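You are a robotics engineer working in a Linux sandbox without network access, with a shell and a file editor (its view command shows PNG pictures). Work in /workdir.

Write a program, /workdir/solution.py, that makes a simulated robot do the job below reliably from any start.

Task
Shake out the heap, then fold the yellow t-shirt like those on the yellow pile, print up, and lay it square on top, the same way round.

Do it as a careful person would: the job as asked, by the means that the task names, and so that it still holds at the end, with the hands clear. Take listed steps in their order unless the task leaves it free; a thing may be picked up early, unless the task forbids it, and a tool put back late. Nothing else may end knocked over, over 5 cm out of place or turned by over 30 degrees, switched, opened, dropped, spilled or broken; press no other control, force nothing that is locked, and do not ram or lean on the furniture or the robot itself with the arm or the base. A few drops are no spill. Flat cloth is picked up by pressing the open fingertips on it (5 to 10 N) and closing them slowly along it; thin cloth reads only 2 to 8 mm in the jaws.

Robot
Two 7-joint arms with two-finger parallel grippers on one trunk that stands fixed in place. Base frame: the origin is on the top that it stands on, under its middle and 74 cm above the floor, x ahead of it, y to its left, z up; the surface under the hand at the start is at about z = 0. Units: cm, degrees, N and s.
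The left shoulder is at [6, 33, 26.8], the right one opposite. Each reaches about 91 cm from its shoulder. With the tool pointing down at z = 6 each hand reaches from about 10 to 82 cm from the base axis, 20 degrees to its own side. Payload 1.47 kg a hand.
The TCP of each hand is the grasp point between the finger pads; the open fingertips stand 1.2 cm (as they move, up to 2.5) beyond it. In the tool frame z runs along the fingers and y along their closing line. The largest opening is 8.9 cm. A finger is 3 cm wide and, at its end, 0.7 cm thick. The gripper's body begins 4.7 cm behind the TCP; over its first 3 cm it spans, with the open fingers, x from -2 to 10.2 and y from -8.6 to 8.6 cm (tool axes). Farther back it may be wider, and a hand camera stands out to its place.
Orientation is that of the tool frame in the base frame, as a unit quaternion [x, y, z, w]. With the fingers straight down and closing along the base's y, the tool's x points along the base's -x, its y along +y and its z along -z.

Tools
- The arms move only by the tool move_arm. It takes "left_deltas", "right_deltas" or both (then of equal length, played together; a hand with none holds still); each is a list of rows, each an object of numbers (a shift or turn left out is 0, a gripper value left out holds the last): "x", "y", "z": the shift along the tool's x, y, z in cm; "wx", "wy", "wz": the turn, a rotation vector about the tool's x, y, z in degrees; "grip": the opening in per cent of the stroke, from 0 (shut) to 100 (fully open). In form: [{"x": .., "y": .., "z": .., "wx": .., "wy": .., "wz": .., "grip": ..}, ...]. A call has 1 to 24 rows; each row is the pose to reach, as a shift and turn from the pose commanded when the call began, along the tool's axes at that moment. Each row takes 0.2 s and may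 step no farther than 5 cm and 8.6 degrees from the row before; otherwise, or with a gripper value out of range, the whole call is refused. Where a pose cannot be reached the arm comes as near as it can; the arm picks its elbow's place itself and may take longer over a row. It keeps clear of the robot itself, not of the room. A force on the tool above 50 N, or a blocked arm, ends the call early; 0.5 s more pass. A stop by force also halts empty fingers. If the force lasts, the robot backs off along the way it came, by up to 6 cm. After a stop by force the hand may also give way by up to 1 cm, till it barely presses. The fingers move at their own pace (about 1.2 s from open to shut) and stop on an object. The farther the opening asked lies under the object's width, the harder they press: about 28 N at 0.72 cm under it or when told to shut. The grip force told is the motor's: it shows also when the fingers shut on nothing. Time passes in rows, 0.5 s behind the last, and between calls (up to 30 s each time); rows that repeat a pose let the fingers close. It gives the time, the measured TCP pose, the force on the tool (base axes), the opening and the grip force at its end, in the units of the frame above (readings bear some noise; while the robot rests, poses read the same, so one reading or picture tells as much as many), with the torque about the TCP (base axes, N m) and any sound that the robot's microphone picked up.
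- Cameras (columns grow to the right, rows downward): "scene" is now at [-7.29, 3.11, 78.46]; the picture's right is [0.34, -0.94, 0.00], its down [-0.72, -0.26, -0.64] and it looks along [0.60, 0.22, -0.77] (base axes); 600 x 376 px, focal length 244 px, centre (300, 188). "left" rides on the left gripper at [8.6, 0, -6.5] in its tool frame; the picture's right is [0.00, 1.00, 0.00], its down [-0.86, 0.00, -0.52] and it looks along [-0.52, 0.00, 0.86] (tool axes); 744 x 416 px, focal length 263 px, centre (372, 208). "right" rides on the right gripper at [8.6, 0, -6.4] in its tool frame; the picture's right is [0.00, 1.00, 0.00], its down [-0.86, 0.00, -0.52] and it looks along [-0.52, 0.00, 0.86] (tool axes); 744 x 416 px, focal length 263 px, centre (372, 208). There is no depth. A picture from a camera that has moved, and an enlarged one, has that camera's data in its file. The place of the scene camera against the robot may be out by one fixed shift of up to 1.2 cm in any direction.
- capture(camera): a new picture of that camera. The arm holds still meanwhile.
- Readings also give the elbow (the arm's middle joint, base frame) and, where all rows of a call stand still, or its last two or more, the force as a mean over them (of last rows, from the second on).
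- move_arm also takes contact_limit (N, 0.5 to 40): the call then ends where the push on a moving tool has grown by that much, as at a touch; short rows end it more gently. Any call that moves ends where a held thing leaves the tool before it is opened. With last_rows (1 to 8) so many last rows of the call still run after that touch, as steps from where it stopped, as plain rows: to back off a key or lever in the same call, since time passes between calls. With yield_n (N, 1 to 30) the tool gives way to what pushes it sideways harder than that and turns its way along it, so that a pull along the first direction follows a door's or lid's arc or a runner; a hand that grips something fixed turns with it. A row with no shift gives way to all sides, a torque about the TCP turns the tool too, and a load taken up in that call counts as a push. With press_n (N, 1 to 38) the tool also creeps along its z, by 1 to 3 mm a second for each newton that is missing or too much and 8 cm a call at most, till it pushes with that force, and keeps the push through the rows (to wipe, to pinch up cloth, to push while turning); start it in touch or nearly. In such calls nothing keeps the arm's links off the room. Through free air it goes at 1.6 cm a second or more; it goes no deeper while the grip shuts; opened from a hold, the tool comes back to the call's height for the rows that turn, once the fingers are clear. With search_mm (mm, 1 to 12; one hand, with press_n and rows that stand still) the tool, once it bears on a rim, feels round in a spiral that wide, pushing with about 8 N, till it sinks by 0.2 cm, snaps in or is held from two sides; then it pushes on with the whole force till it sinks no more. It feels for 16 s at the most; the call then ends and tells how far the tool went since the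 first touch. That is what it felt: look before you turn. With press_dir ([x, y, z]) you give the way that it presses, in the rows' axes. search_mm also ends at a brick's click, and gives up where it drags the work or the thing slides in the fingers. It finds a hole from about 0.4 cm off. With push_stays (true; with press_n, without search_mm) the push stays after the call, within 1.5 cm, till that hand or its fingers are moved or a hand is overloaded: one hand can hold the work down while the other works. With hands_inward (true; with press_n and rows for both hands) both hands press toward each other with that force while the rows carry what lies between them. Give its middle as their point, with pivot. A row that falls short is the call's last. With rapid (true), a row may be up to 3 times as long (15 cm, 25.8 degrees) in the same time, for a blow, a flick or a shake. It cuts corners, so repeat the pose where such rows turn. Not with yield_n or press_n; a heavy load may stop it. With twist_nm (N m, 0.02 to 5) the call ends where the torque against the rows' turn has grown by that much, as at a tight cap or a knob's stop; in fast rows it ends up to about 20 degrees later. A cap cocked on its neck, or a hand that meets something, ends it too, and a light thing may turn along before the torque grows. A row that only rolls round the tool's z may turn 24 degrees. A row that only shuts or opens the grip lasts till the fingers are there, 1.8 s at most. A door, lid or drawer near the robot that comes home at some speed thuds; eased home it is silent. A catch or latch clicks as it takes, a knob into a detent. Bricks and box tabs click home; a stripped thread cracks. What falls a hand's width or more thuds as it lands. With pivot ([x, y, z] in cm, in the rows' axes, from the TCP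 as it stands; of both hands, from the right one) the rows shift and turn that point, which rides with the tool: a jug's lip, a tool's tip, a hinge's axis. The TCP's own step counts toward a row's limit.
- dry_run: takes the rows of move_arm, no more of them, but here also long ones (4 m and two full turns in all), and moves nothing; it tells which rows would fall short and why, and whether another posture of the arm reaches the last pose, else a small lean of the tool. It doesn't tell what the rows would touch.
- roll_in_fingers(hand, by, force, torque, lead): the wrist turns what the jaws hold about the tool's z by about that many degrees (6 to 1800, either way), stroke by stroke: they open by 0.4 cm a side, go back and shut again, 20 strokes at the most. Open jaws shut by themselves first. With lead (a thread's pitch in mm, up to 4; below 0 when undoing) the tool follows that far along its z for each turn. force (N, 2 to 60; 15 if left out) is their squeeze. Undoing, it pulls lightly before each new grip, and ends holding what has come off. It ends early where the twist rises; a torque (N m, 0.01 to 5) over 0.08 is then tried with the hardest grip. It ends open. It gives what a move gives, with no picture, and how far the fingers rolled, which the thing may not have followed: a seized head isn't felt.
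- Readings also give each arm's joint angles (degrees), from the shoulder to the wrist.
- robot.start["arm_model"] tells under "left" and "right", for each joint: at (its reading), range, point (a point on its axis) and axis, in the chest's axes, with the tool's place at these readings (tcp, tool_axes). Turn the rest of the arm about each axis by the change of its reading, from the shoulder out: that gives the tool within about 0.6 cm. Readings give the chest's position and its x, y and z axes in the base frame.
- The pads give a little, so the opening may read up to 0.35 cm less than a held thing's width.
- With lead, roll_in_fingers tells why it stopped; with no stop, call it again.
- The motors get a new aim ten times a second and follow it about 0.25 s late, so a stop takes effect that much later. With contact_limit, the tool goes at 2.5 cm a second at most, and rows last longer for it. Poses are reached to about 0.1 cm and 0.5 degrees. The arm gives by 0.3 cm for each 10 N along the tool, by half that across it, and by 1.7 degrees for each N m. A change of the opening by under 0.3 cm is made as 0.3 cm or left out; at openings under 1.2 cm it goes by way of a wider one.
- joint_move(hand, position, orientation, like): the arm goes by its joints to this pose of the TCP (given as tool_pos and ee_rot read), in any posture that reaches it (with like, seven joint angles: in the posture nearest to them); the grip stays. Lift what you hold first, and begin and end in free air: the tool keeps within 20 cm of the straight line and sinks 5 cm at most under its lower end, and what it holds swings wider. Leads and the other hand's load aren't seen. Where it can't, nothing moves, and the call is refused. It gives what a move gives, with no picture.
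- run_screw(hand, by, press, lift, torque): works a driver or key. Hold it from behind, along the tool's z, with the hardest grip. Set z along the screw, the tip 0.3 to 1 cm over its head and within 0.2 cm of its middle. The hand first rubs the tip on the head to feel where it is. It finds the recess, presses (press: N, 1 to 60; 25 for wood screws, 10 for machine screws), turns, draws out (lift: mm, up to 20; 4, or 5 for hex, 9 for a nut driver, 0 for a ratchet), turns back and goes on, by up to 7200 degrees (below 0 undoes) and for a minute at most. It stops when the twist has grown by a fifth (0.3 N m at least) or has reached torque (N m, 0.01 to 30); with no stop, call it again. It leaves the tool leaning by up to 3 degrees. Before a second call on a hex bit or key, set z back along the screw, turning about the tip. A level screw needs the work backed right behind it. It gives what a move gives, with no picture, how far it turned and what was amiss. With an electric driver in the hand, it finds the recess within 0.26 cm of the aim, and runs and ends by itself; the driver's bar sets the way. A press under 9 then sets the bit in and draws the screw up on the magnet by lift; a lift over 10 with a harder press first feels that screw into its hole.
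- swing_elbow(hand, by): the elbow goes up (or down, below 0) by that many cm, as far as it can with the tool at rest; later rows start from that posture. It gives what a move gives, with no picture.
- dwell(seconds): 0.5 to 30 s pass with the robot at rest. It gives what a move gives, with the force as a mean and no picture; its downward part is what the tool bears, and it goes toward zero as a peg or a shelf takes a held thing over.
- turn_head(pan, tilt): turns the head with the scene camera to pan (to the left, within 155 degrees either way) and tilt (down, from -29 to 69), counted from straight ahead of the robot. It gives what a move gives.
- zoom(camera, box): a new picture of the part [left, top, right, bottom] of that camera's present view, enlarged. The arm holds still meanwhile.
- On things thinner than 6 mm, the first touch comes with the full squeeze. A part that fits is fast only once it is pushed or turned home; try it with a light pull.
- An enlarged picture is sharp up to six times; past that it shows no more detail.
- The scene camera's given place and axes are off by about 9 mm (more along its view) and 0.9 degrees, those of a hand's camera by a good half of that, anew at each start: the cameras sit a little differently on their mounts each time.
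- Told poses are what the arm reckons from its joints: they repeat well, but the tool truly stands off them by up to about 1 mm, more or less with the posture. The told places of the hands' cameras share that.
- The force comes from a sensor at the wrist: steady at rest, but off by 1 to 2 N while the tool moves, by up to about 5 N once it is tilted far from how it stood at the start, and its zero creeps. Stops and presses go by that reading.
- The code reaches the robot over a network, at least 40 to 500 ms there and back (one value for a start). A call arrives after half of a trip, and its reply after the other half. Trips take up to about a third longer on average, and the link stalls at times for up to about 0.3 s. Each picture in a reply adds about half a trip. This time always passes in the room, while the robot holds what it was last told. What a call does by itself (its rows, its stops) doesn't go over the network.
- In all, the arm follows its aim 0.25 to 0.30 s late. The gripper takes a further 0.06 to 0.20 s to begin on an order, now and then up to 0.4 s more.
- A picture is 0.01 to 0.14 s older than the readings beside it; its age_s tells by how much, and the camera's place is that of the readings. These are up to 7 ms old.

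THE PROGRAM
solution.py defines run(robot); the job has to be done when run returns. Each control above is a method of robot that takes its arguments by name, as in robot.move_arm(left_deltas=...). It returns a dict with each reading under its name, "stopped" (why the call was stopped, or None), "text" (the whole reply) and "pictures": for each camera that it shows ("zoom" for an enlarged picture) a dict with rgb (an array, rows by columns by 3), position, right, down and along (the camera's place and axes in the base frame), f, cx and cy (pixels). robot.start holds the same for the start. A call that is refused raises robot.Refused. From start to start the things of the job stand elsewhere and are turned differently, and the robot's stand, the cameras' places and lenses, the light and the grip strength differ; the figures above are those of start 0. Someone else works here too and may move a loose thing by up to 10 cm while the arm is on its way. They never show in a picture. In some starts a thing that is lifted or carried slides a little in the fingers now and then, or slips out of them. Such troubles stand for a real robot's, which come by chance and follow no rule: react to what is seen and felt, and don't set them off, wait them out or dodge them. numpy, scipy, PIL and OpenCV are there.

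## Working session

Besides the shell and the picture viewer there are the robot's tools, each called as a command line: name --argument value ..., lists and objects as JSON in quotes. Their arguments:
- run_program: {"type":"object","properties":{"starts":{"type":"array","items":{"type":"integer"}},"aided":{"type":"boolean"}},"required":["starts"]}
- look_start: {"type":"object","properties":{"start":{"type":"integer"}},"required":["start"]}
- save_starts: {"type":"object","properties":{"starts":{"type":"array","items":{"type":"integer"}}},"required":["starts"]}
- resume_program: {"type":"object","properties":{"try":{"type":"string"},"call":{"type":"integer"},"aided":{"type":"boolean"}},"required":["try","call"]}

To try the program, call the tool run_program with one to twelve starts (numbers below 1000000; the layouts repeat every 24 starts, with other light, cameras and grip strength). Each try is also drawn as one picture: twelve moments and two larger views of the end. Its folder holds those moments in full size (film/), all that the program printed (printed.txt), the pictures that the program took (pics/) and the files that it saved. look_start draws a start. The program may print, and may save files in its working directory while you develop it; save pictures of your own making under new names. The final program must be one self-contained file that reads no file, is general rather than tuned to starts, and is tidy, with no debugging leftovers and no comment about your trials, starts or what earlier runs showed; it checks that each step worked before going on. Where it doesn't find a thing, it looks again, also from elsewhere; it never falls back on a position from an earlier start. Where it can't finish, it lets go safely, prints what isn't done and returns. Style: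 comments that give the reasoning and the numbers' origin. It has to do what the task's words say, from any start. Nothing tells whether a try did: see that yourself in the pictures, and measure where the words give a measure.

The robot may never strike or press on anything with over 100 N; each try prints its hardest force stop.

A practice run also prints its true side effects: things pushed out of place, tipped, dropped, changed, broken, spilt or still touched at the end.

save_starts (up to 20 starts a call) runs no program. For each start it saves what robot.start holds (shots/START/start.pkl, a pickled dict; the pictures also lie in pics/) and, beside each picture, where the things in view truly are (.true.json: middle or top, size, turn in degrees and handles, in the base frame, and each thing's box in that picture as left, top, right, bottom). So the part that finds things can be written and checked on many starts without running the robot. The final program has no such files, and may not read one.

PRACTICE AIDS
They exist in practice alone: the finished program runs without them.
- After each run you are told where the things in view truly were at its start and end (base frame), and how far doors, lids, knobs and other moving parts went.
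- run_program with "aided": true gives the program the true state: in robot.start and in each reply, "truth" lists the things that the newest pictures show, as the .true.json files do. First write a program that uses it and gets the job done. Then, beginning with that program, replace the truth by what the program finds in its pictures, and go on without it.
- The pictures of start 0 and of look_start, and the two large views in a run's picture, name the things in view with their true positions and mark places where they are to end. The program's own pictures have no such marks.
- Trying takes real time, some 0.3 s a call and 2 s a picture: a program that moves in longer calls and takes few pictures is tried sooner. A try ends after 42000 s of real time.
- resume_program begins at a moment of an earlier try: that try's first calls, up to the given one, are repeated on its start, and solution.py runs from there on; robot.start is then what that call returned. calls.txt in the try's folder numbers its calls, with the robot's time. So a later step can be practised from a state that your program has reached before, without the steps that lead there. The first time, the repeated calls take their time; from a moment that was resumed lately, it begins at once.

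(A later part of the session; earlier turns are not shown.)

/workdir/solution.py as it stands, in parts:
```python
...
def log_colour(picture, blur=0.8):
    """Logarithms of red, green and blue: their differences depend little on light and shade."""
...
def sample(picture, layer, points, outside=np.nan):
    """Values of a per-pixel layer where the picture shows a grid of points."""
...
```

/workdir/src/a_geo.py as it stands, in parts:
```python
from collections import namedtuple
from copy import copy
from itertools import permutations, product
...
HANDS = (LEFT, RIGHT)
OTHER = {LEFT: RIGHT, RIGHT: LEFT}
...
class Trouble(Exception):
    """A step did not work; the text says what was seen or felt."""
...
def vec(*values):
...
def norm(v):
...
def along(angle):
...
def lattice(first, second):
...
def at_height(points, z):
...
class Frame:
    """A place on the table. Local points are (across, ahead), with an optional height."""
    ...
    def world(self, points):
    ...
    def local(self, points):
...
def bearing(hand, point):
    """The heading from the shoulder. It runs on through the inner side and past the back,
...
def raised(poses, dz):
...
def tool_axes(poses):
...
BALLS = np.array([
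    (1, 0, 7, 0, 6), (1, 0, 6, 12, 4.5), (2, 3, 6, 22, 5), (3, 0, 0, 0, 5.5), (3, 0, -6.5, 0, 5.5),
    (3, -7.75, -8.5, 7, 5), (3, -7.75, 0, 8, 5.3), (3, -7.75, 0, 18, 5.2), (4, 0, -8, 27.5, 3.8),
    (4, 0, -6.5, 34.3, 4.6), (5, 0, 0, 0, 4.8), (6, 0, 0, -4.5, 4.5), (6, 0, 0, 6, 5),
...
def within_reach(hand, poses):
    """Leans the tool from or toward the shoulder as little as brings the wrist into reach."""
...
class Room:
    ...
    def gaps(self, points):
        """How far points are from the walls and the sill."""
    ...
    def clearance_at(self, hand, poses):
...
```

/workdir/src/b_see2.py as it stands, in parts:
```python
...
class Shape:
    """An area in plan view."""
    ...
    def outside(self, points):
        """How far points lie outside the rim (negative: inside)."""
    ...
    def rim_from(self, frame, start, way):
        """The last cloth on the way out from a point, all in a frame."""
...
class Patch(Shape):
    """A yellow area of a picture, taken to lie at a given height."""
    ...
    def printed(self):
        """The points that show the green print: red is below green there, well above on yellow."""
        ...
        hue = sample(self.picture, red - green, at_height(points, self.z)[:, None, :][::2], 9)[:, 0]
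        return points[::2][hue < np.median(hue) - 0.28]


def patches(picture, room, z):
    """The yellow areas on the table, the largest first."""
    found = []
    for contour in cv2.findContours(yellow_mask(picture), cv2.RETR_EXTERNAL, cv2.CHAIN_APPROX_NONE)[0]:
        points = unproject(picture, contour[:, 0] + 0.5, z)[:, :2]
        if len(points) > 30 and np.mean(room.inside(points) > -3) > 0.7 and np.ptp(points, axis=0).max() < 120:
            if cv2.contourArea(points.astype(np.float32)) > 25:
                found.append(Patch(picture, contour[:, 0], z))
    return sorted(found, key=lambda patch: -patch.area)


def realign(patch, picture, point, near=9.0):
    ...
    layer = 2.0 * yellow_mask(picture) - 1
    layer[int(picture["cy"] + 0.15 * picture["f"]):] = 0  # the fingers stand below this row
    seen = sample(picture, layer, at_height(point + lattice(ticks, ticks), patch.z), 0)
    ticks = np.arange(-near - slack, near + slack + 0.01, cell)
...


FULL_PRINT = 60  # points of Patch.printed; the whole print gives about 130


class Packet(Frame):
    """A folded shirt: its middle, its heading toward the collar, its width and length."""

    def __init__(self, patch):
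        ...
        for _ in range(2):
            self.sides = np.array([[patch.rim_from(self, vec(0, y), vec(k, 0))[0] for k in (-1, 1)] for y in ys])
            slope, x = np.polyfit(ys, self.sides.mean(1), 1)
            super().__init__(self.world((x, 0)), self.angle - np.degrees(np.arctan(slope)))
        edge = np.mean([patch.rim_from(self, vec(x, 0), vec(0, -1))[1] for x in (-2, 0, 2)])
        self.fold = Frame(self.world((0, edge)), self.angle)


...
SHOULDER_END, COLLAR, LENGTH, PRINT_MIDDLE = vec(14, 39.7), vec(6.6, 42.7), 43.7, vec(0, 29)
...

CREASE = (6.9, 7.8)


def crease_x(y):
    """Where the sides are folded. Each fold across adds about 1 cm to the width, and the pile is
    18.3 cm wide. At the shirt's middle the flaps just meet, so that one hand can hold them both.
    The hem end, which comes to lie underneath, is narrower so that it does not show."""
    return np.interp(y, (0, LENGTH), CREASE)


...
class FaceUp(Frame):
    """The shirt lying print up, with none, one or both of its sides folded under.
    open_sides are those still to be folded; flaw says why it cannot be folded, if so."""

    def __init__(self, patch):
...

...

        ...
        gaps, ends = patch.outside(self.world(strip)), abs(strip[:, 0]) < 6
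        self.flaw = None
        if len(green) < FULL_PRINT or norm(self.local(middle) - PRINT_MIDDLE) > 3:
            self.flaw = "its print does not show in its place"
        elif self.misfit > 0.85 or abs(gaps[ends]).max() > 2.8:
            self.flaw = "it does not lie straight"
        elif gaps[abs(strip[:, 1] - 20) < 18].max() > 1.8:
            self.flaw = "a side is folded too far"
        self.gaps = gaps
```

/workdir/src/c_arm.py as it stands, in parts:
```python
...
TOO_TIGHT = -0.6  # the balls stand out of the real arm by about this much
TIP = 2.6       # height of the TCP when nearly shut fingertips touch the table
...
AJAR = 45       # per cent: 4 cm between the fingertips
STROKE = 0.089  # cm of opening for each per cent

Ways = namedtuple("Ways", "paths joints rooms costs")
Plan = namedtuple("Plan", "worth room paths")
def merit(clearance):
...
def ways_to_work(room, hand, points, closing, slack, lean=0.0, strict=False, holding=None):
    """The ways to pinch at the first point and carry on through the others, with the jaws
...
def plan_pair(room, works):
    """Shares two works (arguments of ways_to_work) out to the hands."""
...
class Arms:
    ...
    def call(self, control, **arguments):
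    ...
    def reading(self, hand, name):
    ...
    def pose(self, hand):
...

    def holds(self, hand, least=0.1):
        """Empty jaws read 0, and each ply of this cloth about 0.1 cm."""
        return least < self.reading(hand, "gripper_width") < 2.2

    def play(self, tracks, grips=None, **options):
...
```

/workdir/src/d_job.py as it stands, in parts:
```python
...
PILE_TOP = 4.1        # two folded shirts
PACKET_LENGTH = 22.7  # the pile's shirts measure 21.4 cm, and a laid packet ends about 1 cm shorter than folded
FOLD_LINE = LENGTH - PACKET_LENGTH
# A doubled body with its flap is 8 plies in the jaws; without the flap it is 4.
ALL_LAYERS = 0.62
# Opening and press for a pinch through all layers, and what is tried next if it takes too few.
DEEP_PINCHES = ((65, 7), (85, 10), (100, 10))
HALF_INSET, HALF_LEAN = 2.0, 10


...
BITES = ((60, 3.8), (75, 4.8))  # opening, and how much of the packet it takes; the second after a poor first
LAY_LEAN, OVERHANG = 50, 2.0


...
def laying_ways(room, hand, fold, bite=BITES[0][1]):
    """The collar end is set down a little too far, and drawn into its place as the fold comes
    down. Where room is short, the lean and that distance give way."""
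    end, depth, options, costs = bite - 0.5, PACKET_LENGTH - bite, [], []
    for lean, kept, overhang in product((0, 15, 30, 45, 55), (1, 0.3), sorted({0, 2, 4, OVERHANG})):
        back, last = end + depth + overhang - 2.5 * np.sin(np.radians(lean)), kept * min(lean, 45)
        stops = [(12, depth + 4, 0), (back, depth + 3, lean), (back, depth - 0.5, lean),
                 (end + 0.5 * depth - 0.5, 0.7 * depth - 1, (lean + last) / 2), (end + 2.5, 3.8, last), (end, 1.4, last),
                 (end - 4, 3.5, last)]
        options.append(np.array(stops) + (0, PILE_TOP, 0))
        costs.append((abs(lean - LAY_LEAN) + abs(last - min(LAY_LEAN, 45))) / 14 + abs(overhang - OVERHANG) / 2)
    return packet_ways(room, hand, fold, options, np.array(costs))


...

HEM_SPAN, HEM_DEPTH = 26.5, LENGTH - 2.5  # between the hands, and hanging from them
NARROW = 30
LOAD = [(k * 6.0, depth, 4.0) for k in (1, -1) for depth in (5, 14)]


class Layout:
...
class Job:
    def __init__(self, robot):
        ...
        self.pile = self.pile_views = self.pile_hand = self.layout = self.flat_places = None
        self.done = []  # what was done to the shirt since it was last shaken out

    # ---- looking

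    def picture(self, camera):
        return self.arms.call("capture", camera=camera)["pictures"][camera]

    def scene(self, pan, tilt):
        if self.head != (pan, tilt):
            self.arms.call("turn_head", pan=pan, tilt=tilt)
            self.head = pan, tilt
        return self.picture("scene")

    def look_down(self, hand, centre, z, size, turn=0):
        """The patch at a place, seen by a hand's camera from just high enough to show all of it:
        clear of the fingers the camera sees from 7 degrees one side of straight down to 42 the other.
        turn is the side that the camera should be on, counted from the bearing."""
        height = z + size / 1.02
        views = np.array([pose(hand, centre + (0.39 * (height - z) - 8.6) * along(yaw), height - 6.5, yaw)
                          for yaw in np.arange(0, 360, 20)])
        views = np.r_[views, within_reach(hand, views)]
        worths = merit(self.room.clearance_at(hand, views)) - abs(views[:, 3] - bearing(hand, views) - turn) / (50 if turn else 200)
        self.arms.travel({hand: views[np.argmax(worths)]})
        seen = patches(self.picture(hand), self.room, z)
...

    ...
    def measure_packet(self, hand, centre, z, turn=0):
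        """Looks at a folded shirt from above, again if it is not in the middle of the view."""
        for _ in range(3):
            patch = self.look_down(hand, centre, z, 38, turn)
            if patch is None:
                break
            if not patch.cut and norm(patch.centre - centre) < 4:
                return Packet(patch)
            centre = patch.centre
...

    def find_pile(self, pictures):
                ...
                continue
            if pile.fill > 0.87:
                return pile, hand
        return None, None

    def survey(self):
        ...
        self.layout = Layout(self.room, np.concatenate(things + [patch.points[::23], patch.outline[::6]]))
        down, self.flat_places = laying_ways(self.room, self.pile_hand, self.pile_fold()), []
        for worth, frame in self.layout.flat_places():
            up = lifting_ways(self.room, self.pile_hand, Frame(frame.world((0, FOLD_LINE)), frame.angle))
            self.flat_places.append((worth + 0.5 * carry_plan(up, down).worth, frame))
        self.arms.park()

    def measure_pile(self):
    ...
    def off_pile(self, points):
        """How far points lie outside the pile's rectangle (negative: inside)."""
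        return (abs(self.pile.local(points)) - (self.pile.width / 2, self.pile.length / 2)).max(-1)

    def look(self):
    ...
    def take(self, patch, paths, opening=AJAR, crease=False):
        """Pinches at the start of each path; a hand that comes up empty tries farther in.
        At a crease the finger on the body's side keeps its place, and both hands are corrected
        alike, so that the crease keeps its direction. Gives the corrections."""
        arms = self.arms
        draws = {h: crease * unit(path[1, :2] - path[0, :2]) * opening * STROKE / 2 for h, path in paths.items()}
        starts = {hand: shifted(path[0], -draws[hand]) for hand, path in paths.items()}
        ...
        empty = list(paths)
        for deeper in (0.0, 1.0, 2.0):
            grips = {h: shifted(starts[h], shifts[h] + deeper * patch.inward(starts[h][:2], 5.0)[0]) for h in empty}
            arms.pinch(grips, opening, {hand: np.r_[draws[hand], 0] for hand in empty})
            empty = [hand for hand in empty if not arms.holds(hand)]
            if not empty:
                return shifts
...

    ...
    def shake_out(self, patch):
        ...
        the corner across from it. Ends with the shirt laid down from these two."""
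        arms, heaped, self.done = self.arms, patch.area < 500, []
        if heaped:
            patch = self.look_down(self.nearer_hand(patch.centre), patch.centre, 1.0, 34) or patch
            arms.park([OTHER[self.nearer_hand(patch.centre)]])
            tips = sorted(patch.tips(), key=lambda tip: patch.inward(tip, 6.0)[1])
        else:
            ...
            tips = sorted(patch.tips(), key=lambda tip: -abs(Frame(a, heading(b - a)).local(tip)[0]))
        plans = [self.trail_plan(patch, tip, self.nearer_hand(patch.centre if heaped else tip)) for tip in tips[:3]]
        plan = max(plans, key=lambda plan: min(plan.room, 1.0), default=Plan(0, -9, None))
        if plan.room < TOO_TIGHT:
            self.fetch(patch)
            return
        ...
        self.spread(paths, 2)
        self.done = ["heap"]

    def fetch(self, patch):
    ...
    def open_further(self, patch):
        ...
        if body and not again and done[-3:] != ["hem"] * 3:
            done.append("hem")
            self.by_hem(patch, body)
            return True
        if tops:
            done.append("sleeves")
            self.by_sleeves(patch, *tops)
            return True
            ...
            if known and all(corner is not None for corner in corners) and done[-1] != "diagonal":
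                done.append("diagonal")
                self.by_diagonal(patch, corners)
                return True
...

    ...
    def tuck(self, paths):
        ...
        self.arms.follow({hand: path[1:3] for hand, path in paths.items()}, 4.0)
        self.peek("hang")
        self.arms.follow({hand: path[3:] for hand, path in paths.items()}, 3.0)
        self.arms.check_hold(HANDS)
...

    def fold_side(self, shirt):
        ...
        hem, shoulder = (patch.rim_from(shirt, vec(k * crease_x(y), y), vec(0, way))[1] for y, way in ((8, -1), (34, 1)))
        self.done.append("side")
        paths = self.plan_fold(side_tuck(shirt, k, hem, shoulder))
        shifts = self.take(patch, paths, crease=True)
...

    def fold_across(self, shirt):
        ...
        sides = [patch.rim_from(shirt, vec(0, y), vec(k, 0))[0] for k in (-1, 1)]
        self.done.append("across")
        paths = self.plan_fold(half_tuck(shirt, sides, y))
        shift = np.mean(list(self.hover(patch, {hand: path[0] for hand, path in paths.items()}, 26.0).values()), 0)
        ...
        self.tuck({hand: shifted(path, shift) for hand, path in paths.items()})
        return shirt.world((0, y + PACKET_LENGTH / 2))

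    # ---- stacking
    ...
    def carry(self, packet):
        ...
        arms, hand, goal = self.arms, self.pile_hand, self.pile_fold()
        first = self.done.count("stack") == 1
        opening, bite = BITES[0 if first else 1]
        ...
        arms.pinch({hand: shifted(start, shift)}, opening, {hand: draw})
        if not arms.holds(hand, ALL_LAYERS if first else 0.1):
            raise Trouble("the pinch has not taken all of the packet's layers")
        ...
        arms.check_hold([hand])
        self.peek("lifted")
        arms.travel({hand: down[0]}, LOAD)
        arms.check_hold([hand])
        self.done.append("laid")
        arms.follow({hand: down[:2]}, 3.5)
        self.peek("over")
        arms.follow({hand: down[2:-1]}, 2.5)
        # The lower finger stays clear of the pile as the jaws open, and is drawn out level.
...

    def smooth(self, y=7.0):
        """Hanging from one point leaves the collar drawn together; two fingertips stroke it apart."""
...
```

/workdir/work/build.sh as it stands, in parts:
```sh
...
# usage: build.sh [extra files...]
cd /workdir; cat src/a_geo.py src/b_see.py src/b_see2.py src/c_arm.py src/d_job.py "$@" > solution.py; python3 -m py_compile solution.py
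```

```bash
cd /workdir; cat work/mock.py; cat work/all.sh
```

```text
"""Kinematic stand-in with a scripted cloth, to find crashes and planning dead ends."""
import sys, os, pickle, time, shutil, numpy as np, cv2
from scipy.spatial.transform import Rotation as Rot
PILES={0:(35,-41,0),1:(-30,-38,-60),2:(28,-48,10),3:(-27,-42,-20),4:(-20,-38,-45),5:(30,-55,0),6:(-32,-41,-55),7:(22,-55,10),8:(-21,-40,-20),9:(-25,-37,-45),10:(-22,-38,-40),11:(32,-48,0),
12:(-25,-35,-40),13:(16,-56,0),14:(-24,-35,-45),15:(-28,-42,-70),16:(12,-58,0),17:(12,-54,-15),18:(25,-64,0),19:(30,-55,0),20:(22,-56,0),21:(-26,-45,-35),22:(31,-50,-20),23:(-34,-41,-35)}
PILES.update({0:(34.1,-38.3,1),1:(-31.4,-39.1,-59),12:(-23.5,-36.6,-37),13:(19,-55.4,-10),15:(-27.7,-41.2,-76),17:(14.4,-61.2,-14),18:(26.1,-59.9,3),22:(32.2,-58.7,-24),3:(-26.8,-44.1,-26),4:(-18.6,-39.1,-44),5:(32.6,-60.4,16),8:(-19.8,-39.2,-30)})
PILES.update({6:(-30.3,-41.2,-58),9:(-24,-37.3,-49),10:(-20.7,-38.9,-47),14:(-24.3,-34.5,-46),21:(-26.8,-44.2,-46),23:(-31.8,-40,-30),16:(11.4,-56.7,-5),2:(30,-48,10),7:(22,-55,0),11:(32,-48,5),19:(30,-60,10),20:(24,-58,0)})
PINK={0:(58,-46),2:(58,-43),5:(58,-56),7:(54,-52),11:(58,-44),13:(45,-50),16:(45,-50),17:(47,-54),18:(60,-58),19:(60,-55),20:(55,-52),22:(58,-50)}
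def al(a): return np.array([np.cos(np.radians(a)),np.sin(np.radians(a))])
def W(o,a,P): P=np.array(P,float); return o+P[...,:1]*al(a-90)+P[...,1:]*al(a)
def hd(v): return np.degrees(np.arctan2(v[1],v[0]))
HALF=[(15,0),(15,22),(16.5,23.5),(22,31),(14,39),(5,42)]
TEE=HALF+[(-x,y) for x,y in HALF[::-1]]
def circ(c,r): return np.array([c+r*al(a) for a in range(0,360,20)])
class Refused(Exception): pass
class Mock:
    Refused=Refused
    def __init__(s,start,seed=0):
        s.rng=np.random.default_rng(seed+start); s.start=dict(pickle.load(open(f'/workdir/shots/{start}/start.pkl','rb'))); d=s.start
        s.p={h:np.array(d[h+'_tool_pos'],float) for h in('left','right')}; s.R={h:Rot.from_quat(d[h+'_ee_rot']).as_matrix() for h in s.p}
        s.q={h:np.array(d[h+'_joint angles'])*M.JOINT_SENSE[h] for h in s.p}; s.room=M.find_room(list(d['pictures'].values())); s.worst=(99,''); s.thick=0.4; s.fz={h:0 for h in s.p}; s.swings=0
        s.w={h:8.9 for h in s.p}; s.held={h:False for h in s.p}; s.clock=0; s.pan,s.tilt=d['head pan, tilt']; s.f=d['pictures']['scene']['f']; s.vel={h:np.array([1.,0]) for h in s.p}
        c=np.array(M.HEAPS[start]); a=s.rng.uniform(0,360); s.pile=PILES[start]; s.pink=np.array(PINK.get(start,(-2,-62)),float)
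        s.set(c,a,[(11,0),(6,6),(4,11),(-5,8),(-10,6),(-9,-5),(0,-11),(7,-7)],None); s.stage=0; s.maxstep=0; s.tr=[]
        d['truth']=s.truth()
    def set(s,o,a,poly,green,corners=None,neck=(0,0),z=0.5):
        s.o,s.a,s.z=o,a,z; s.poly=W(o,a,poly); s.green=None if green is None else W(o,a,green)
        s.corners=W(o,a,corners if corners is not None else [(1,1),(2,2),(3,3),(4,1)]); s.neck=W(o,a,neck)
    def truth(s):
        return [dict(name='yellow t-shirt',centre=[*s.o,1],own_corners=[[*c,0.1] for c in s.corners.round(1).tolist()],neck=[*s.neck.round(1).tolist(),0.1],lies_open=0,top_z=round(s.rng.uniform(3,5),1),corners=[[*c,0.1] for c in s.corners.round(1).tolist()]),dict(name='folded yellow t-shirt',centre=[*s.pile[:2],3.1],yaw=s.pile[2]-90)]
    def reply(s,**k):
        r=dict(stopped=None,text='',clock=round(s.clock,1),pictures={},truth=s.truth())
        both=all(s.held.values()); v=s.p['left']-s.p['right']; pull=max(np.linalg.norm(v)-getattr(s,'taut',99),0)*0.8 if both else 0
        for h in s.p:
            r.update({h+'_tool_pos':s.p[h].round(2).tolist(),h+'_ee_rot':Rot.from_matrix(s.R[h]).as_quat().round(3).tolist(),h+'_force':(v/np.linalg.norm(v)*pull*(-1 if h=='left' else 1)).round(1).tolist()[:2]+[s.fz[h]],
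                      h+'_gripper_width':s.thick if s.held[h] else round(s.w[h],2),h+'_elbow':M.links(h,s.q[h])[0][3].tolist(),h+'_joint angles':(s.q[h]*M.JOINT_SENSE[h]).round(1).tolist()})
        r.update(k); return r
    def move_arm(s,left_deltas=None,right_deltas=None,rapid=False,press_n=None,press_dir=None):
        assert press_n is None or type(press_n) in (int,float)
        was=dict(s.held); n=0; rel={}
        for h,rows in (('left',left_deltas),('right',right_deltas)):
            if not rows: continue
            if not 1<=len(rows)<=24 or (n and n!=len(rows)): raise Refused('rows')
            n=len(rows); p0,R0=s.p[h].copy(),s.R[h].copy()
            for r in rows:
                assert all(type(v) is float for v in r.values()),r
                p=p0+R0@[r.get(c,0) for c in 'xyz']; R=R0@Rot.from_rotvec([r.get('w'+c,0) for c in 'xyz'],degrees=True).as_matrix()
                m=3 if rapid else 1; turn=np.degrees(Rot.from_matrix(s.R[h].T@R).magnitude())
                if np.linalg.norm(p-s.p[h])>5*m-0.1 or turn>8.6*m-0.1: raise Refused(f'step {np.linalg.norm(p-s.p[h])} {turn}')
                if np.linalg.norm((p-s.p[h])[:2])>1: s.vel[h]=(p-s.p[h])[:2]
                P0,P1=M.pose_of(h,s.p[h],s.R[h],s.q[h][6]),M.pose_of(h,p,R,s.q[h][6]); P1[3]=P0[3]+M.wrap(P1[3]-P0[3]); s.q[h]=M.joints_along(h,P0+np.array([[.33],[.67],[1]])*(P1-P0),s.q[h])[-1]
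                s.worst=min(s.worst,(round(float(s.room.clearance(h,P1,s.q[h])),1),f'{h} {M.T.tag} {M.T.n+1}')); s.fz[h]=7 if press_n else 0
                s.p[h],s.R[h]=p,R
                assert p[2]+2.5*R[2,2]>-0.9,('too low',p)
                if 'grip' in r:
                    if not 0<=r['grip']<=100: raise Refused('grip')
                    s.w[h]=r['grip']*0.089
                    if r['grip']>10 and s.held[h]: s.held[h]=False; rel[h]=p
            if press_n: s.p[h][2]=min(s.p[h][2]-0.1,2.7+s.z*(s.z>3)) if abs(s.R[h][2,1])<0.05 else s.p[h][2]-0.1; s.held[h]=s.w[h]<0.1; s.taut=np.linalg.norm(s.p['left']-s.p['right']); s.taut+=s.rng.uniform(0,5 if s.taut>33 else 1); s.lifted=False; s.thick=0.8 if s.stage>=6 and s.rng.random()<0.75 else 0.4
            if s.held[h] and s.p[h][2]>40: s.lifted=True
        s.clock+=0.2*n+0.6+(1.2 if press_n else 0)
        one=[h for h in s.p if s.held[h]]
        if len(one)==1 and s.stage<2 and s.lifted and s.p[one[0]][2]<14:
            s.lifted=False; h=one[0]; s.set(s.p[h][:2].copy(),hd(-s.vel[h]),[(0,0),(8,20),(7,34),(s.rng.uniform(-5,5),s.rng.uniform(38,46)),(-8,30)],None)
        if len(rel)==2:
            tag=M.T.tag; o=(rel['left']+rel['right'])[:2]/2; a=hd(-s.vel['left']-s.vel['right'])+s.rng.normal(0,2); k=s.rng.choice([-1,1])
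            TEE=np.r_[M.HALF_PATTERN,M.HALF_PATTERN[::-1]*(-1,1)]
            if tag.startswith(('shake_out','by_diag')):
                A,B=M.HEM_CORNER*(k,1),M.SLEEVE_TIP*(-k,1); f=M.Frame((A+B)/2,hd(B-A)+90); L=f.local(M.PATTERN.points); L[:,1]=abs(L[:,1]); L[:,0]*=s.rng.choice([-1,1])
                im=np.zeros((400,400),np.uint8); im[tuple(np.round(L*4+200).astype(int).T)]=1; im=cv2.morphologyEx(im,cv2.MORPH_CLOSE,np.ones((3,3),np.uint8))
                c=max(cv2.findContours(im,0,1)[0],key=len)[::3,0,::-1]; s.up=s.rng.random()<0.5
                s.set(o,a,(c-200)/4,L[np.argmin(np.linalg.norm(M.PATTERN.points-M.PRINT_MIDDLE,axis=1))] if s.up else None); s.stage=3
            elif tag.startswith('by_sleeves'): s.set(o+31.5*al(a)+s.rng.normal(0,0.7,2),a+180,np.minimum(TEE,(99,33)),None); s.up=s.rng.random()<0.6
            elif tag.startswith('by_hem'): s.set(o-1.5*al(a)+s.rng.normal(0,0.7,2),a,TEE,(0,29) if s.up else None); s.stage=4; s.up=True
            elif tag.startswith('fold') and not press_n:
                s.stage+=1
                if s.stage==5: s.set(s.o,s.a,np.minimum(TEE,(7.5,99)),(0,29))
                if s.stage==6: s.set(s.o,s.a,np.clip(TEE,(-7.5,-99),(7.5,99)),(0,29))
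                if s.stage==7: s.set(s.o,s.a,[(9.3,21),(9.3,43),(-9.3,43),(-9.3,21)],(0,28.5),z=1.5)
        if len(rel)==1 and s.stage>=6 and M.T.tag.startswith('carry'):
            p=list(rel.values())[0][:2]
            if np.linalg.norm(p-s.pile[:2])<18: s.home=(s.o,s.a); s.set(np.array(s.pile[:2],float),s.pile[2],[(9.5,10.5),(-9.5,10.5),(-9.5,-10.5),(9.5,-10.5)],(0,-3.5),z=6)
            elif s.z>3: s.set(*s.home,[(9.3,21),(9.3,43),(-9.3,43),(-9.3,21)],(0,28.5),z=1.5)
        if len(rel)==1 and M.T.tag.startswith('set_down'): s.set(list(rel.values())[0][:2],0,[(11,0),(6,6),(4,11),(-5,8),(-10,6),(-9,-5),(0,-11),(7,-7)],None); s.stage=0
        return s.reply()
    def turn_head(s,pan,tilt):
        if abs(pan)>155 or not -29<=tilt<=69: raise Refused('head')
        s.pan,s.tilt=pan,tilt; s.clock+=1.3; return s.reply()
    def dry_run(s,**k): return {}
    def dwell(s,seconds): s.clock+=seconds; return s.reply()
    def swing_elbow(s,hand,by):
        P=M.pose_of(hand,s.p[hand],s.R[hand],s.q[hand][6]); q=s.q[hand]
        for _ in range(150):
            c=M.approach(hand,q+2*np.r_[np.eye(7)[[0,2]],-np.eye(7)[[0,2]]],np.tile(P,(4,1)),3); c=c[((c>M.JOINT_RANGE[0]+3)&(c<M.JOINT_RANGE[1]-3)).all(1)]
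            if not len(c): break
            z=M.links(hand,c)[0][:,3,2]
            if z.max()<M.links(hand,q)[0][3,2]+1e-3: break
            q=c[z.argmax()]
        s.q[hand]=q; s.clock+=1.5; s.swings+=1; return s.reply()
    def joint_move(s,hand,position,orientation,like):
        q=np.array(like)*M.JOINT_SENSE[hand]; Q=s.q[hand]+np.linspace(0,1,9)[:,None]*(q-s.q[hand]); pl,fr=M.links(hand,Q); tcp=pl[:,6]+M.HAND_LENGTH*fr[:,6,:,2]
        s.worst=min(s.worst,(round(float((s.room.gaps(M.balls_of(hand,Q))-M.RADII).min()),1),f'{hand} jm {M.T.n+1}')); s.maxstep=max(s.maxstep,round(float(np.linalg.norm(tcp-np.linspace(tcp[0],tcp[-1],9),axis=1).max()),1))
        assert np.linalg.norm(tcp[-1]-position)<1.5,(tcp[-1],position); s.clock+=0.8+abs(q-s.q[hand]).max()/60; s.q[hand]=q; s.p[hand]=np.array(position); s.R[hand]=Rot.from_quat(orientation).as_matrix(); s.swings+=1; return s.reply()
    def cam(s,c):
        if c=='scene':
            a=np.r_[al(s.pan)*np.cos(np.radians(s.tilt)),-np.sin(np.radians(s.tilt))]; r=np.r_[al(s.pan-90),0]
            return dict(position=np.r_[-7.7*al(s.pan),78],right=r,down=np.cross(a,r),along=a,f=s.f,cx=300,cy=188),(600,376)
        R=s.R[c]; return dict(position=s.p[c]+R@[8.6,0,-6.5],right=R@[0,1,0],down=R@[-.857,0,-.515],along=R@[-.515,0,.857],f=263,cx=372,cy=208),(744,416)
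    def draw(s,p,size):
        im=np.full((size[1],size[0],3),(125,125,118),np.uint8); u,v=np.meshgrid(np.arange(size[0])+.5,np.arange(size[1])+.5); uv=np.dstack([u,v]); im[s.room.inside(M.unproject(p,uv,0))<0]=(140,125,105); o=np.array(s.pile[:2],float); a=s.pile[2]
        for P,z,col in [(circ(s.pink,8),1,(150,70,90)),(W(o,a,[(9.5,10.5),(-9.5,10.5),(-9.5,-10.5),(9.5,-10.5)]),4.1,(170,125,30)),(circ(W(o,a,(0,-3.5)),2.5),4.1,(50,85,55)),(s.poly,s.z,(170,125,30))]+([] if s.green is None else [(circ(s.green,2.5),s.z,(50,85,55))]):
            D=M.resample(P,0.5); D=np.c_[D,np.full(len(D),z)]; ok=(D-p['position'])@p['along']>3
            if ok.sum()>3: cv2.fillPoly(im,[np.round((M.project(p,D[ok]).clip(-5000,5000)-.5)*16).astype(np.int32)],col,shift=4)
        return dict(p,rgb=im)
    def capture(s,camera): s.clock+=0.15; return s.reply(pictures={camera:s.draw(*s.cam(camera))})
    def zoom(s,camera,box):
        p,size=s.cam(camera); assert all(type(b) is int for b in box); k=min(size[0]/(box[2]-box[0]),size[1]/(box[3]-box[1])); c=np.array([box[0]+box[2],box[1]+box[3]])/2
        p.update(f=p['f']*k,cx=(p['cx']-c[0])*k+size[0]/2,cy=(p['cy']-c[1])*k+size[1]/2); return s.reply(pictures={'zoom':s.draw(p,size)})
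if __name__=='__main__':
    import importlib.util
    for start in map(int,sys.argv[1:]):
        d=f'/tmp/mock/{start}'; shutil.rmtree(d,ignore_errors=True); os.makedirs(d); os.chdir(d)
        spec=importlib.util.spec_from_file_location('sol','/workdir/solution.py'); M=importlib.util.module_from_spec(spec); spec.loader.exec_module(M)
        t=time.time(); m=Mock(start); print('---',start); M.run(m)
        print('   clock',round(m.clock),'cpu',round(time.time()-t),'swings',m.swings,'dev',m.maxstep,'worst',m.worst)
#!/bin/bash
cd /workdir; export OMP_NUM_THREADS=1
python3 work/mock.py $(seq 0 11) > /tmp/m1.txt 2>&1 &  python3 work/mock.py $(seq 12 23) > /tmp/m2.txt 2>&1; wait
cat /tmp/m1.txt /tmp/m2.txt | grep -v "at call" | cut -c1-160 | tr '\n' '|' | sed 's/---/\n/g'
```

```bash
cd /workdir
python3 - <<'E'
import re
def edit(f,pairs):
    s=open(f).read()
    for a,b in pairs:
        assert s.count(a)==1,(f,a,s.count(a))
        s=s.replace(a,b)
    open(f,'w').write(s)

edit('src/a_geo.py',[
('from collections import namedtuple\n','''"""Shakes out a heaped t-shirt, folds it like those on the pile and lays it on top of them.

The robot looks at the shirt, does the next thing to it, lets go and looks again:
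  1. It shakes the shirt by one tip after another until it has two opposite corners.
  2. It lays the shirt down from its sleeves and then from its hem, which leaves it flat, print up.
  3. It tucks both sides and then the hem half under, so that the print stays on top.
  4. It lays the packet on the pile, smooths it and checks it from two sides.
What does not look or feel right is done again, if need be from the shaking on.
Lengths are in cm, angles in degrees, forces in N and times in s.
"""
from collections import namedtuple
'''),
('''(3, 0, 0, 0, 5.5), (3, 0, -6.5, 0, 5.5),
    (3, -7.75, -8.5, 7, 5), (3, -7.75, 0, 8, 5.3), (3, -7.75, 0, 18, 5.2), (4, 0, -8, 27.5, 3.8),''',
'''(3, 0, 5.5, 0, 5), (3, 0, 0, 0, 5.5),
    (3, 0, -6.5, 0, 5.5), (3, -7.75, -8.5, 7, 5), (3, -7.75, 0, 8, 5.3), (3, -7.75, 0, 18, 5.2), (4, 0, -8, 27.5, 3.8),'''),
])

edit('src/b_see2.py',[
('''        return points[::2][hue < np.median(hue) - 0.28]
''','''        return points[::2][hue < np.median(hue) - 0.28]

    def ripple(self, front):
        """By what share the light varies over 0.5 to 2 cm, as it does at wrinkles. front is a frame
        at the print's middle, headed for the collar; print, collar, seams and rim are left out."""
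        grid = self.low + self.CELL * lattice(*map(np.arange, self.mask.shape))
        x, y = np.moveaxis(front.local(grid), -1, 0)
        plain = (self.distance < -2.8) & (np.hypot(x, y) > 6.8) & (np.hypot(x, y - 14) > 9) & ((abs(x) < 10.5) | (y < -6))
        light = sample(self.picture, log_colour(self.picture, 1.0)[0], at_height(grid, self.z), 0)
        fine, coarse = (ndimage.gaussian_filter(light * plain, cells)[plain] / ndimage.gaussian_filter(1.0 * plain, cells)[plain]
                        for cells in (2, 7))
        return np.percentile(np.r_[abs(fine - coarse), 0], 95)
'''),
('''    layer[int(picture["cy"] + 0.15 * picture["f"]):] = 0  # the fingers stand below this row
''','''    layer[int(picture["cy"] + 0.15 * picture["f"]):] = 0  # the open fingers stand below this row
'''),
('''FULL_PRINT = 60  # points of Patch.printed; the whole print gives about 130
''','''FULL_PRINT = 60  # points of Patch.printed; the whole print gives about 130
# Weave and grain give a ripple of 0.02. A packet's rounded top adds as much again.
FLAT_RIPPLE, PACKET_RIPPLE = 0.033, 0.075
SQUARE = 0.83  # the least share of its box that a square packet fills; the pile's shirts fill 0.92
OFF_MIDDLE = 2.3  # how far to the side the print, and the collar with it, may lie
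'''),
('''            self.sides = np.array([[patch.rim_from(self, vec(0, y), vec(k, 0))[0] for k in (-1, 1)] for y in ys])
            slope, x = np.polyfit(ys, self.sides.mean(1), 1)
''','''            edges = np.array([[patch.rim_from(self, vec(0, y), vec(k, 0))[0] for k in (-1, 1)] for y in ys])
            slope, x = np.polyfit(ys, edges.mean(1), 1)
'''),
('''        self.fold = Frame(self.world((0, edge)), self.angle)
''','''        self.fold, self.front = Frame(self.world((0, edge)), self.angle), Frame(np.median(green, 0), self.angle)

    def flaw(self):
        """Why it could not lie neatly on the pile, or None. Its thickness makes it look 1 cm
        longer than it will lie there, and may shift its print by 0.5 cm."""
        if not (15.8 < self.width < 21.3 and 21.3 < self.length < 27):
            return f"it measures {self.width:.0f} by {self.length:.0f} cm"
        if self.fill < SQUARE:
            return "it is not square"
        if abs(self.local(self.front.origin)[0]) > OFF_MIDDLE + 0.5:
            return "its collar is not in the middle"
        return "it is wrinkled" if self.patch.ripple(self.front) > PACKET_RIPPLE else None
'''),
('''CREASE = (6.9, 7.8)


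def crease_x(y):
    """Where the sides are folded. Each fold across adds about 1 cm to the width, and the pile is
    18.3 cm wide. At the shirt's middle the flaps just meet, so that one hand can hold them both.
    The hem end, which comes to lie underneath, is narrower so that it does not show."""
    return np.interp(y, (0, LENGTH), CREASE)
''','''def crease_x(y):
    """Where the sides are folded. Hanging for the fold across and for the carry widens the collar
    end by about 2 cm, and the pile is 18.3 cm wide. At the shirt's middle the flaps just meet, so that
    one hand can hold them both. The hem end, which comes to lie underneath, is narrower."""
    return np.interp(y, (0, LENGTH), (7.3, 8.0))
'''),
('''    open_sides are those still to be folded; flaw says why it cannot be folded, if so."""
''','''    open_sides are those still to be folded. It is straight if it can be folded as it lies,
    and smooth if, besides, it has no wrinkle and no rolled end that would be folded in."""
'''),
('''        self.flaw = None
        if len(green) < FULL_PRINT or norm(self.local(middle) - PRINT_MIDDLE) > 3:
            self.flaw = "its print does not show in its place"
        elif self.misfit > 0.85 or abs(gaps[ends]).max() > 2.8:
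            self.flaw = "it does not lie straight"
        elif gaps[abs(strip[:, 1] - 20) < 18].max() > 1.8:
            self.flaw = "a side is folded too far"
        self.gaps = gaps
''','''        aside, ahead = abs(self.local(middle) - PRINT_MIDDLE)
        print_in_place = len(green) >= FULL_PRINT and aside < OFF_MIDDLE and ahead < 3
        whole = abs(gaps[ends]).max() < 2.8 and gaps[abs(strip[:, 1] - 20) < 18].max() < 1.8
        self.straight = print_in_place and whole and self.misfit < 0.85
        self.smooth = self.neck > LENGTH - 1.2 and patch.ripple(Frame(middle, angle)) < FLAT_RIPPLE
'''),
])

edit('src/d_job.py',[
('''PACKET_LENGTH = 22.7  # the pile's shirts measure 21.4 cm, and a laid packet ends about 1 cm shorter than folded
FOLD_LINE = LENGTH - PACKET_LENGTH
# A doubled body with its flap is 8 plies in the jaws; without the flap it is 4.
ALL_LAYERS = 0.62
# Opening and press for a pinch through all layers, and what is tried next if it takes too few.
DEEP_PINCHES = ((65, 7), (85, 10), (100, 10))
HALF_INSET, HALF_LEAN = 2.0, 10
''','''PILE_SIZE = vec(18.3, 22.3)  # in plan views
PACKET_LENGTH = 23.5  # the roll of the fold takes up about 1 cm of this
FOLD_LINE = LENGTH - PACKET_LENGTH
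# A pinch doubles what it takes. The front alone is 2 plies in the jaws, with the back 4, with a flap 8.
BOTH_LAYERS, ALL_LAYERS = 0.28, 0.62
# Opening and press for a pinch through all layers, and what is tried next if it takes too few.
DEEP_PINCHES = ((65, 7), (85, 10), (100, 10))
HALF_INSET, HALF_LEAN = 2.0, 10
# A hand's camera on its tool, and the middle of what it sees clear of the fingers: the field
# runs from 7 degrees on one side of the tool's z to 38 on the other, so it is 0.9 heights long.
CAMERA, CLEAR_VIEW = vec(8.6, 0, -6.5), vec(-0.32, 0, 1)
PACKET_VIEW = 40  # a camera's height for a packet, which is 29 cm from corner to corner
# From the heap to the pile takes about 6 minutes. There is patience for three or four attempts.
LAST_RESTART, PATIENCE = 820, 1350
'''),
('''LAY_LEAN, OVERHANG = 50, 2.0
''','''LAY_LEAN, OVERHANG = 45, 5
'''),
('''    """The collar end is set down a little too far, and drawn into its place as the fold comes
    down. Where room is short, the lean and that distance give way."""
    end, depth, options, costs = bite - 0.5, PACKET_LENGTH - bite, [], []
    for lean, kept, overhang in product((0, 15, 30, 45, 55), (1, 0.3), sorted({0, 2, 4, OVERHANG})):
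        back, last = end + depth + overhang - 2.5 * np.sin(np.radians(lean)), kept * min(lean, 45)
''','''    """The collar end is set down a little too far, and drawn into its place as the fold comes
    down. The fingers lean toward the collar, so that the cloth leaves them nearly level and
    keeps no hump. Where room is short, the lean and that distance give way."""
    end, depth, options, costs = bite - 0.5, PACKET_LENGTH - bite, [], []
    for lean, kept, overhang in product((0, 15, 30, LAY_LEAN, 55), (1, 0.3), (0, 2, 3.5, OVERHANG)):
        back, last = end + depth + overhang - 2.5 * np.sin(np.radians(lean)), kept * min(lean, LAY_LEAN)
'''),
('''        costs.append((abs(lean - LAY_LEAN) + abs(last - min(LAY_LEAN, 45))) / 14 + abs(overhang - OVERHANG) / 2)
''','''        costs.append((abs(lean - LAY_LEAN) + LAY_LEAN - last) / 18 + (OVERHANG - overhang) / 3)
'''),
('''HEM_SPAN, HEM_DEPTH = 26.5, LENGTH - 2.5  # between the hands, and hanging from them
NARROW = 30
LOAD = [(k * 6.0, depth, 4.0) for k in (1, -1) for depth in (5, 14)]
''','''HEM_SPAN, HEM_DEPTH = 26.5, LENGTH - 2.5  # between the hands, and hanging from them
NARROW = 30  # per cent: an opening that takes a corner and little else
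LOAD = [(k * 6.0, depth, 4.0) for k in (1, -1) for depth in (5, 14)]  # the hanging packet, as balls
'''),
('''        self.done = []  # what was done to the shirt since it was last shaken out

    # ---- looking
''','''        self.done = []  # what was done to the shirt since it was last shaken out
        self.shakes = 0  # how often it was shaken out since it last lay fit to be folded

    def begin(self, what):
        self.done.append(what)
        print(f"{self.arms.last['clock']:.0f} s: {what}")

    def early(self):
        """Whether there is still time to begin anew."""
        return self.arms.last["clock"] < LAST_RESTART

    # ---- looking
'''),
('''    def look_down(self, hand, centre, z, size, turn=0):
        """The patch at a place, seen by a hand's camera from just high enough to show all of it:
        clear of the fingers the camera sees from 7 degrees one side of straight down to 42 the other.
        turn is the side that the camera should be on, counted from the bearing."""
        height = z + size / 1.02
        views = np.array([pose(hand, centre + (0.39 * (height - z) - 8.6) * along(yaw), height - 6.5, yaw)
                          for yaw in np.arange(0, 360, 20)])
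        views = np.r_[views, within_reach(hand, views)]
        worths = merit(self.room.clearance_at(hand, views)) - abs(views[:, 3] - bearing(hand, views) - turn) / (50 if turn else 200)
''','''    def look_down(self, hand, centre, z, height, turn=0):
        """The patch at a place, as a hand's camera sees it from a height above it.
        turn is the side that the camera should be on, counted from the bearing."""
        out = bearing(hand, centre)
        turns, leans = lattice(np.arange(-170, 171, 20), (0, 10, -10, 20, 30)).reshape(-1, 2).T
        views = np.c_[np.zeros((len(turns), 3)), out + turns, np.outer(leans, along(out))]
        views[:, :3] = at_height(centre, z) - tool_axes(views) @ (CAMERA + height * CLEAR_VIEW)
        worths = merit(self.room.clearance_at(hand, views)) - abs(turns - turn) / (50 if turn else 200) - abs(leans) / 10
'''),
('''        """Looks at a folded shirt from above, again if it is not in the middle of the view."""
        for _ in range(3):
            patch = self.look_down(hand, centre, z, 38, turn)
''','''        """Looks at a folded shirt from above, again if it is not in the middle of the view."""
        for _ in range(3):
            patch = self.look_down(hand, centre, z, PACKET_VIEW, turn)
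'''),
('''            if not patch.cut and norm(patch.centre - centre) < 4:
''','''            if not patch.cut and norm(patch.centre - centre) < 3.5:
'''),
('''            if pile.fill > 0.87:
''','''            if pile.fill > SQUARE + 0.04:
'''),
('''        down, self.flat_places = laying_ways(self.room, self.pile_hand, self.pile_fold()), []
        for worth, frame in self.layout.flat_places():
            up = lifting_ways(self.room, self.pile_hand, Frame(frame.world((0, FOLD_LINE)), frame.angle))
            self.flat_places.append((worth + 0.5 * carry_plan(up, down).worth, frame))
        self.arms.park()
''','''        down, places = laying_ways(self.room, self.pile_hand, self.pile_fold()), []
        for worth, frame in self.layout.flat_places():
            up = lifting_ways(self.room, self.pile_hand, Frame(frame.world((0, FOLD_LINE)), frame.angle))
            places.append((worth + 0.5 * carry_plan(up, down).worth, frame))
        if not places:
            raise Trouble("no place on the table has room for folding")
        self.flat_places = places
        self.arms.park()
'''),
('''        return (abs(self.pile.local(points)) - (self.pile.width / 2, self.pile.length / 2)).max(-1)
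''','''        return (abs(self.pile.local(points)) - PILE_SIZE / 2).max(-1)
'''),
('''        """Pinches at the start of each path; a hand that comes up empty tries farther in.
        At a crease the finger on the body's side keeps its place, and both hands are corrected
        alike, so that the crease keeps its direction. Gives the corrections."""
''','''        """Pinches at the start of each path; a hand that comes up empty tries farther in.
        At a crease the finger on the body's side keeps its place, both hands are corrected alike,
        so that the crease keeps its direction, and the front alone will not do, as it would
        slide on the back. Gives the corrections."""
'''),
('''        for deeper in (0.0, 1.0, 2.0):
''','''        for deeper in (0, 1, 2):
'''),
('''            empty = [hand for hand in empty if not arms.holds(hand)]
''','''            empty = [hand for hand in empty if not arms.holds(hand, BOTH_LAYERS if crease and deeper < 2 else ONE_PLY)]
'''),
('''        arms, heaped, self.done = self.arms, patch.area < 500, []
        if heaped:
''','''        arms, heaped, self.done = self.arms, patch.area < 500, []
        self.shakes += 1
        print(f"{arms.last['clock']:.0f} s: shaking out")
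        if heaped:
'''),
('''        plans = [self.trail_plan(patch, tip, self.nearer_hand(patch.centre if heaped else tip)) for tip in tips[:3]]
        plan = max(plans, key=lambda plan: min(plan.room, 1.0), default=Plan(0, -9, None))
        if plan.room < TOO_TIGHT:
''','''        # Collar and hem lead to each other too. The way out of that is another tip, or else a new heap.
        tips = tips[self.shakes % 4 == 3:][:3]
        plans = [self.trail_plan(patch, tip, self.nearer_hand(patch.centre if heaped else tip)) for tip in tips]
        plan = max(plans, key=lambda plan: min(plan.room, 1.0), default=Plan(0, -9, None))
        if plan.room < TOO_TIGHT or self.shakes % 4 == 0:
'''),
('''        self.done = ["heap"]
''','''        self.done = ["shaken"]
'''),
('''            done.append("hem")
''','''            self.begin("hem")
'''),
('''            done.append("sleeves")
''','''            self.begin("sleeves")
'''),
('''                done.append("diagonal")
''','''                self.begin("diagonal")
'''),
('''        self.peek("hang")
''',''),
('''        self.peek("lifted")
''',''),
('''        self.peek("over")
''',''),
('''        self.done.append("side")
''','''        self.begin("side")
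'''),
('''        self.done.append("across")
''','''        self.begin("across")
'''),
('''        return shirt.world((0, y + PACKET_LENGTH / 2))
''','''        # The cloth that was in the jaws rolls out behind them.
        return shirt.world((0, y - 1 - opening * STROKE / 2 + PACKET_LENGTH / 2)) + shift
'''),
('''ALL_LAYERS if first else 0.1):''','''ALL_LAYERS if first else ONE_PLY):'''),
('''        self.done.append("laid")
        arms.follow({hand: down[:2]}, 3.5)
''','''        self.begin("pile")
        arms.follow({hand: down[:2]}, 3.5)
'''),
('''done.count("stack") == 1''','''done.count("carry") == 1'''),
])
s=open('src/d_job.py').read()
s=s[:s.index('    def smooth(self, y=7.0):')]+'''    def smooth(self, y):
        """Hanging from one point leaves the packet drawn together; two fingertips stroke it apart."""
        arms, hand = self.arms, self.pile_hand
        ways = ways_to_work(self.room, hand, self.pile.world([(0, y, PILE_TOP + TIP + 1)] * 2), self.pile.angle + 90, 15)
        best = np.argmax(merit(ways.rooms) - ways.costs)
        if ways.rooms[best] > TOO_TIGHT:
            arms.travel({hand: raised(ways.paths[best, 0], 8)})
            arms.splay(arms.touch({hand: ways.paths[best, 0]}, 50, 4), [hand], 50, 90)
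            arms.let_go([hand], 90)

    def stack(self, middle):
        """Lays the packet that is there on the pile, unless it is better folded anew."""
        self.begin("carry")
        self.arms.park([OTHER[self.pile_hand]])
        packet = self.measure_packet(self.pile_hand, middle, 1.5)
        if self.early() and packet.flaw():
            self.done = []
            raise Trouble(f"the packet is not neat: {packet.flaw()}")
        self.carry(packet)
        for y in (7, -6):  # at the collar, and where it was held
            self.smooth(y)

    def flaw_on_pile(self):
        """What is amiss with the shirt on the pile, or None. It is seen from the same two sides as
        the bare pile was, and measured against that. Its extent is what both views show covered,
        and the shift of its print between them tells how high that lies."""
        z, grid = PILE_TOP + 2, lattice(np.arange(-16, 16, Shape.CELL), np.arange(-18, 18, Shape.CELL))
        covered, prints, cameras, ripples = True, [], [], []
        for turn in (-90, 90):
            patch = self.look_down(self.pile_hand, self.pile.origin, z, PACKET_VIEW, turn)
            if patch is None:
                raise Trouble("the pile is not in view")
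            camera, green = patch.picture["position"], patch.printed()
            if len(green) < FULL_PRINT:
                return "its print does not show"
            bare = min(self.pile_views, key=lambda view: norm(view.patch.picture["position"] - camera))
            front = Frame(np.median(green, 0), bare.angle)
            covered = covered & (patch.outside(bare.world(grid)) < 0)
            prints.append(bare.local(front.origin))
            cameras.append(bare.local(camera))
            ripples.append(patch.ripple(front))
        base, points, (aside, ahead) = cameras[1] - cameras[0], grid[covered], np.mean(prints, 0)
        height = z + PACKET_VIEW * (prints[0] - prints[1]) @ base / max(base @ base, 100)
        overhangs = np.array([-points.min(0), points.max(0)]) - PILE_SIZE / 2
        if height < PILE_TOP + 1.5:
            return MISSED
        # The views make it look about 0.5 cm larger on each side, and the pile shows where it is short.
        if overhangs.max() > 2 or overhangs.min() < -1.6:
            return "its edges are off those of the pile"
        # The print's middle is 15 cm from the collar's edge.
        if abs(aside) > OFF_MIDDLE or not -2.2 < ahead + 15 - PILE_SIZE[1] / 2 < 4:
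            return "its collar is out of place"
        if len(points) * Shape.CELL ** 2 < SQUARE * np.ptp(points, axis=0).prod():
            return "it is not square"
        return "it is wrinkled" if np.mean(ripples) > PACKET_RIPPLE else None

    # ---- the whole

    def recover(self):
        """Sets down whatever is held, and clears the view."""
        arms = self.arms
        low = [hand for hand in HANDS if arms.pose(hand)[2] < 16]
        high = [hand for hand in HANDS if arms.holds(hand) and hand not in low]
        if low + high[1:]:
            arms.let_go(low + high[1:])
        arms.park([hand for hand in HANDS if hand not in high[:1]])
        if high:
            self.done = []
            self.set_down(high[0])

    def foldable(self, shirt):
        """An open shirt that is not smooth is laid down again, unless that has not helped twice."""
        done = self.done
        if not (done and shirt.straight and done.count("side") < 4 and done.count("across") < 3):
            return False
        if not shirt.smooth and "side" not in done and done.count("hem") < 3 and self.early():
            return False
        return all(plan_pair(self.room, works).room > TOO_TIGHT for works in all_tucks(shirt, shirt.open_sides))

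    def step(self):
        """Looks at the shirt and does the next thing to it."""
        patch, done = self.look(), self.done
        if patch is None and "askew" not in done:
            raise Trouble("the shirt is not in view")
        if patch is None or self.off_pile(patch.points).min() < -5:
            self.fetch(patch)
        elif "across" in done and done.count("carry") < 3 and patch.area < 550:  # a packet covers 400 cm2
            self.stack(patch.centre)
        elif self.foldable(shirt := FaceUp(patch)):
            self.shakes = 0
            if shirt.open_sides:
                self.fold_side(shirt)
            else:
                self.measure_pile()
                self.stack(self.fold_across(shirt))
        elif not 0 < len(done) < 8 or not self.open_further(patch):
            self.shake_out(patch)

    def work(self):
        """Goes on till the shirt lies neatly on the pile. Gives what is left undone, or None."""
        troubles = 0  # in a row
        while self.arms.last["clock"] < PATIENCE and troubles < 12:
            try:
                if troubles:
                    self.recover()
                if not self.flat_places:
                    self.survey()
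                elif self.done[-1:] != ["pile"]:
                    self.step()
                else:
                    flaw = self.flaw_on_pile()
                    if flaw is None or not self.early():
                        return flaw and f"the shirt does not lie neatly on the pile: {flaw}"
                    self.done.append("missed" if flaw == MISSED else "askew")
                    raise Trouble(f"the shirt does not lie neatly on the pile: {flaw}")
                troubles = 0
            except (Trouble, ValueError, IndexError) as trouble:  # the last two from an outline that is no shape
                print("Trying again, as", trouble)
                troubles += 1
        return "the shirt is not folded and laid on the pile"

    def stand_clear(self):
        """Leaves the hands empty and away from the cloth."""
        for _ in range(3):
            try:
                return self.recover()
            except Trouble as trouble:
                print("The hands are not clear yet, as", trouble)
        self.arms.call("move_arm", **{hand + "_deltas": [{"grip": 100.0}] for hand in HANDS})


def run(robot):
    job = Job(robot)
    undone = job.work()
    job.stand_clear()
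    print(f"Not done: {undone}." if undone else "Done: the shirt is folded and lies on the pile.")
'''
s=s.replace('''LAST_RESTART, PATIENCE = 820, 1350
''','''LAST_RESTART, PATIENCE = 820, 1350
MISSED = "it is not on it at all"
''')
open('src/d_job.py','w').write(s)
edit('src/c_arm.py',[
('''STROKE = 0.089  # cm of opening for each per cent
''','''STROKE = 0.089  # cm of opening for each per cent
ONE_PLY = 0.1   # what a ply of this cloth reads in the jaws; empty, they read 0
'''),
('''    def holds(self, hand, least=0.1):
        """Empty jaws read 0, and each ply of this cloth about 0.1 cm."""
        return least < self.reading(hand, "gripper_width") < 2.2
''','''    def holds(self, hand, least=ONE_PLY):
        """Jaws that were told to open read 2.6 cm or more."""
        return least < self.reading(hand, "gripper_width") < 2.2
'''),
])
E
work/build.sh; python3 --version; grep -n 'self.done\b' src/d_job.py | head -40; head -3 runs/017_start54/solution.py >/dev/null
```

```text
Python 3.13.15
181:        self.done = []  # what was done to the shirt since it was last shaken out
185:        self.done.append(what)
378:        arms, heaped, self.done = self.arms, patch.area < 500, []
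409:        self.done = ["shaken"]
429:        self.done = []
549:        done, body, shirt = self.done, find_hem(patch), Shirt(patch)
623:        first = self.done.count("carry") == 1
665:            self.done = []
716:            self.done = []
721:        done = self.done
730:        patch, done = self.look(), self.done
756:                elif self.done[-1:] != ["pile"]:
762:                    self.done.append("missed" if flaw == MISSED else "askew")
```

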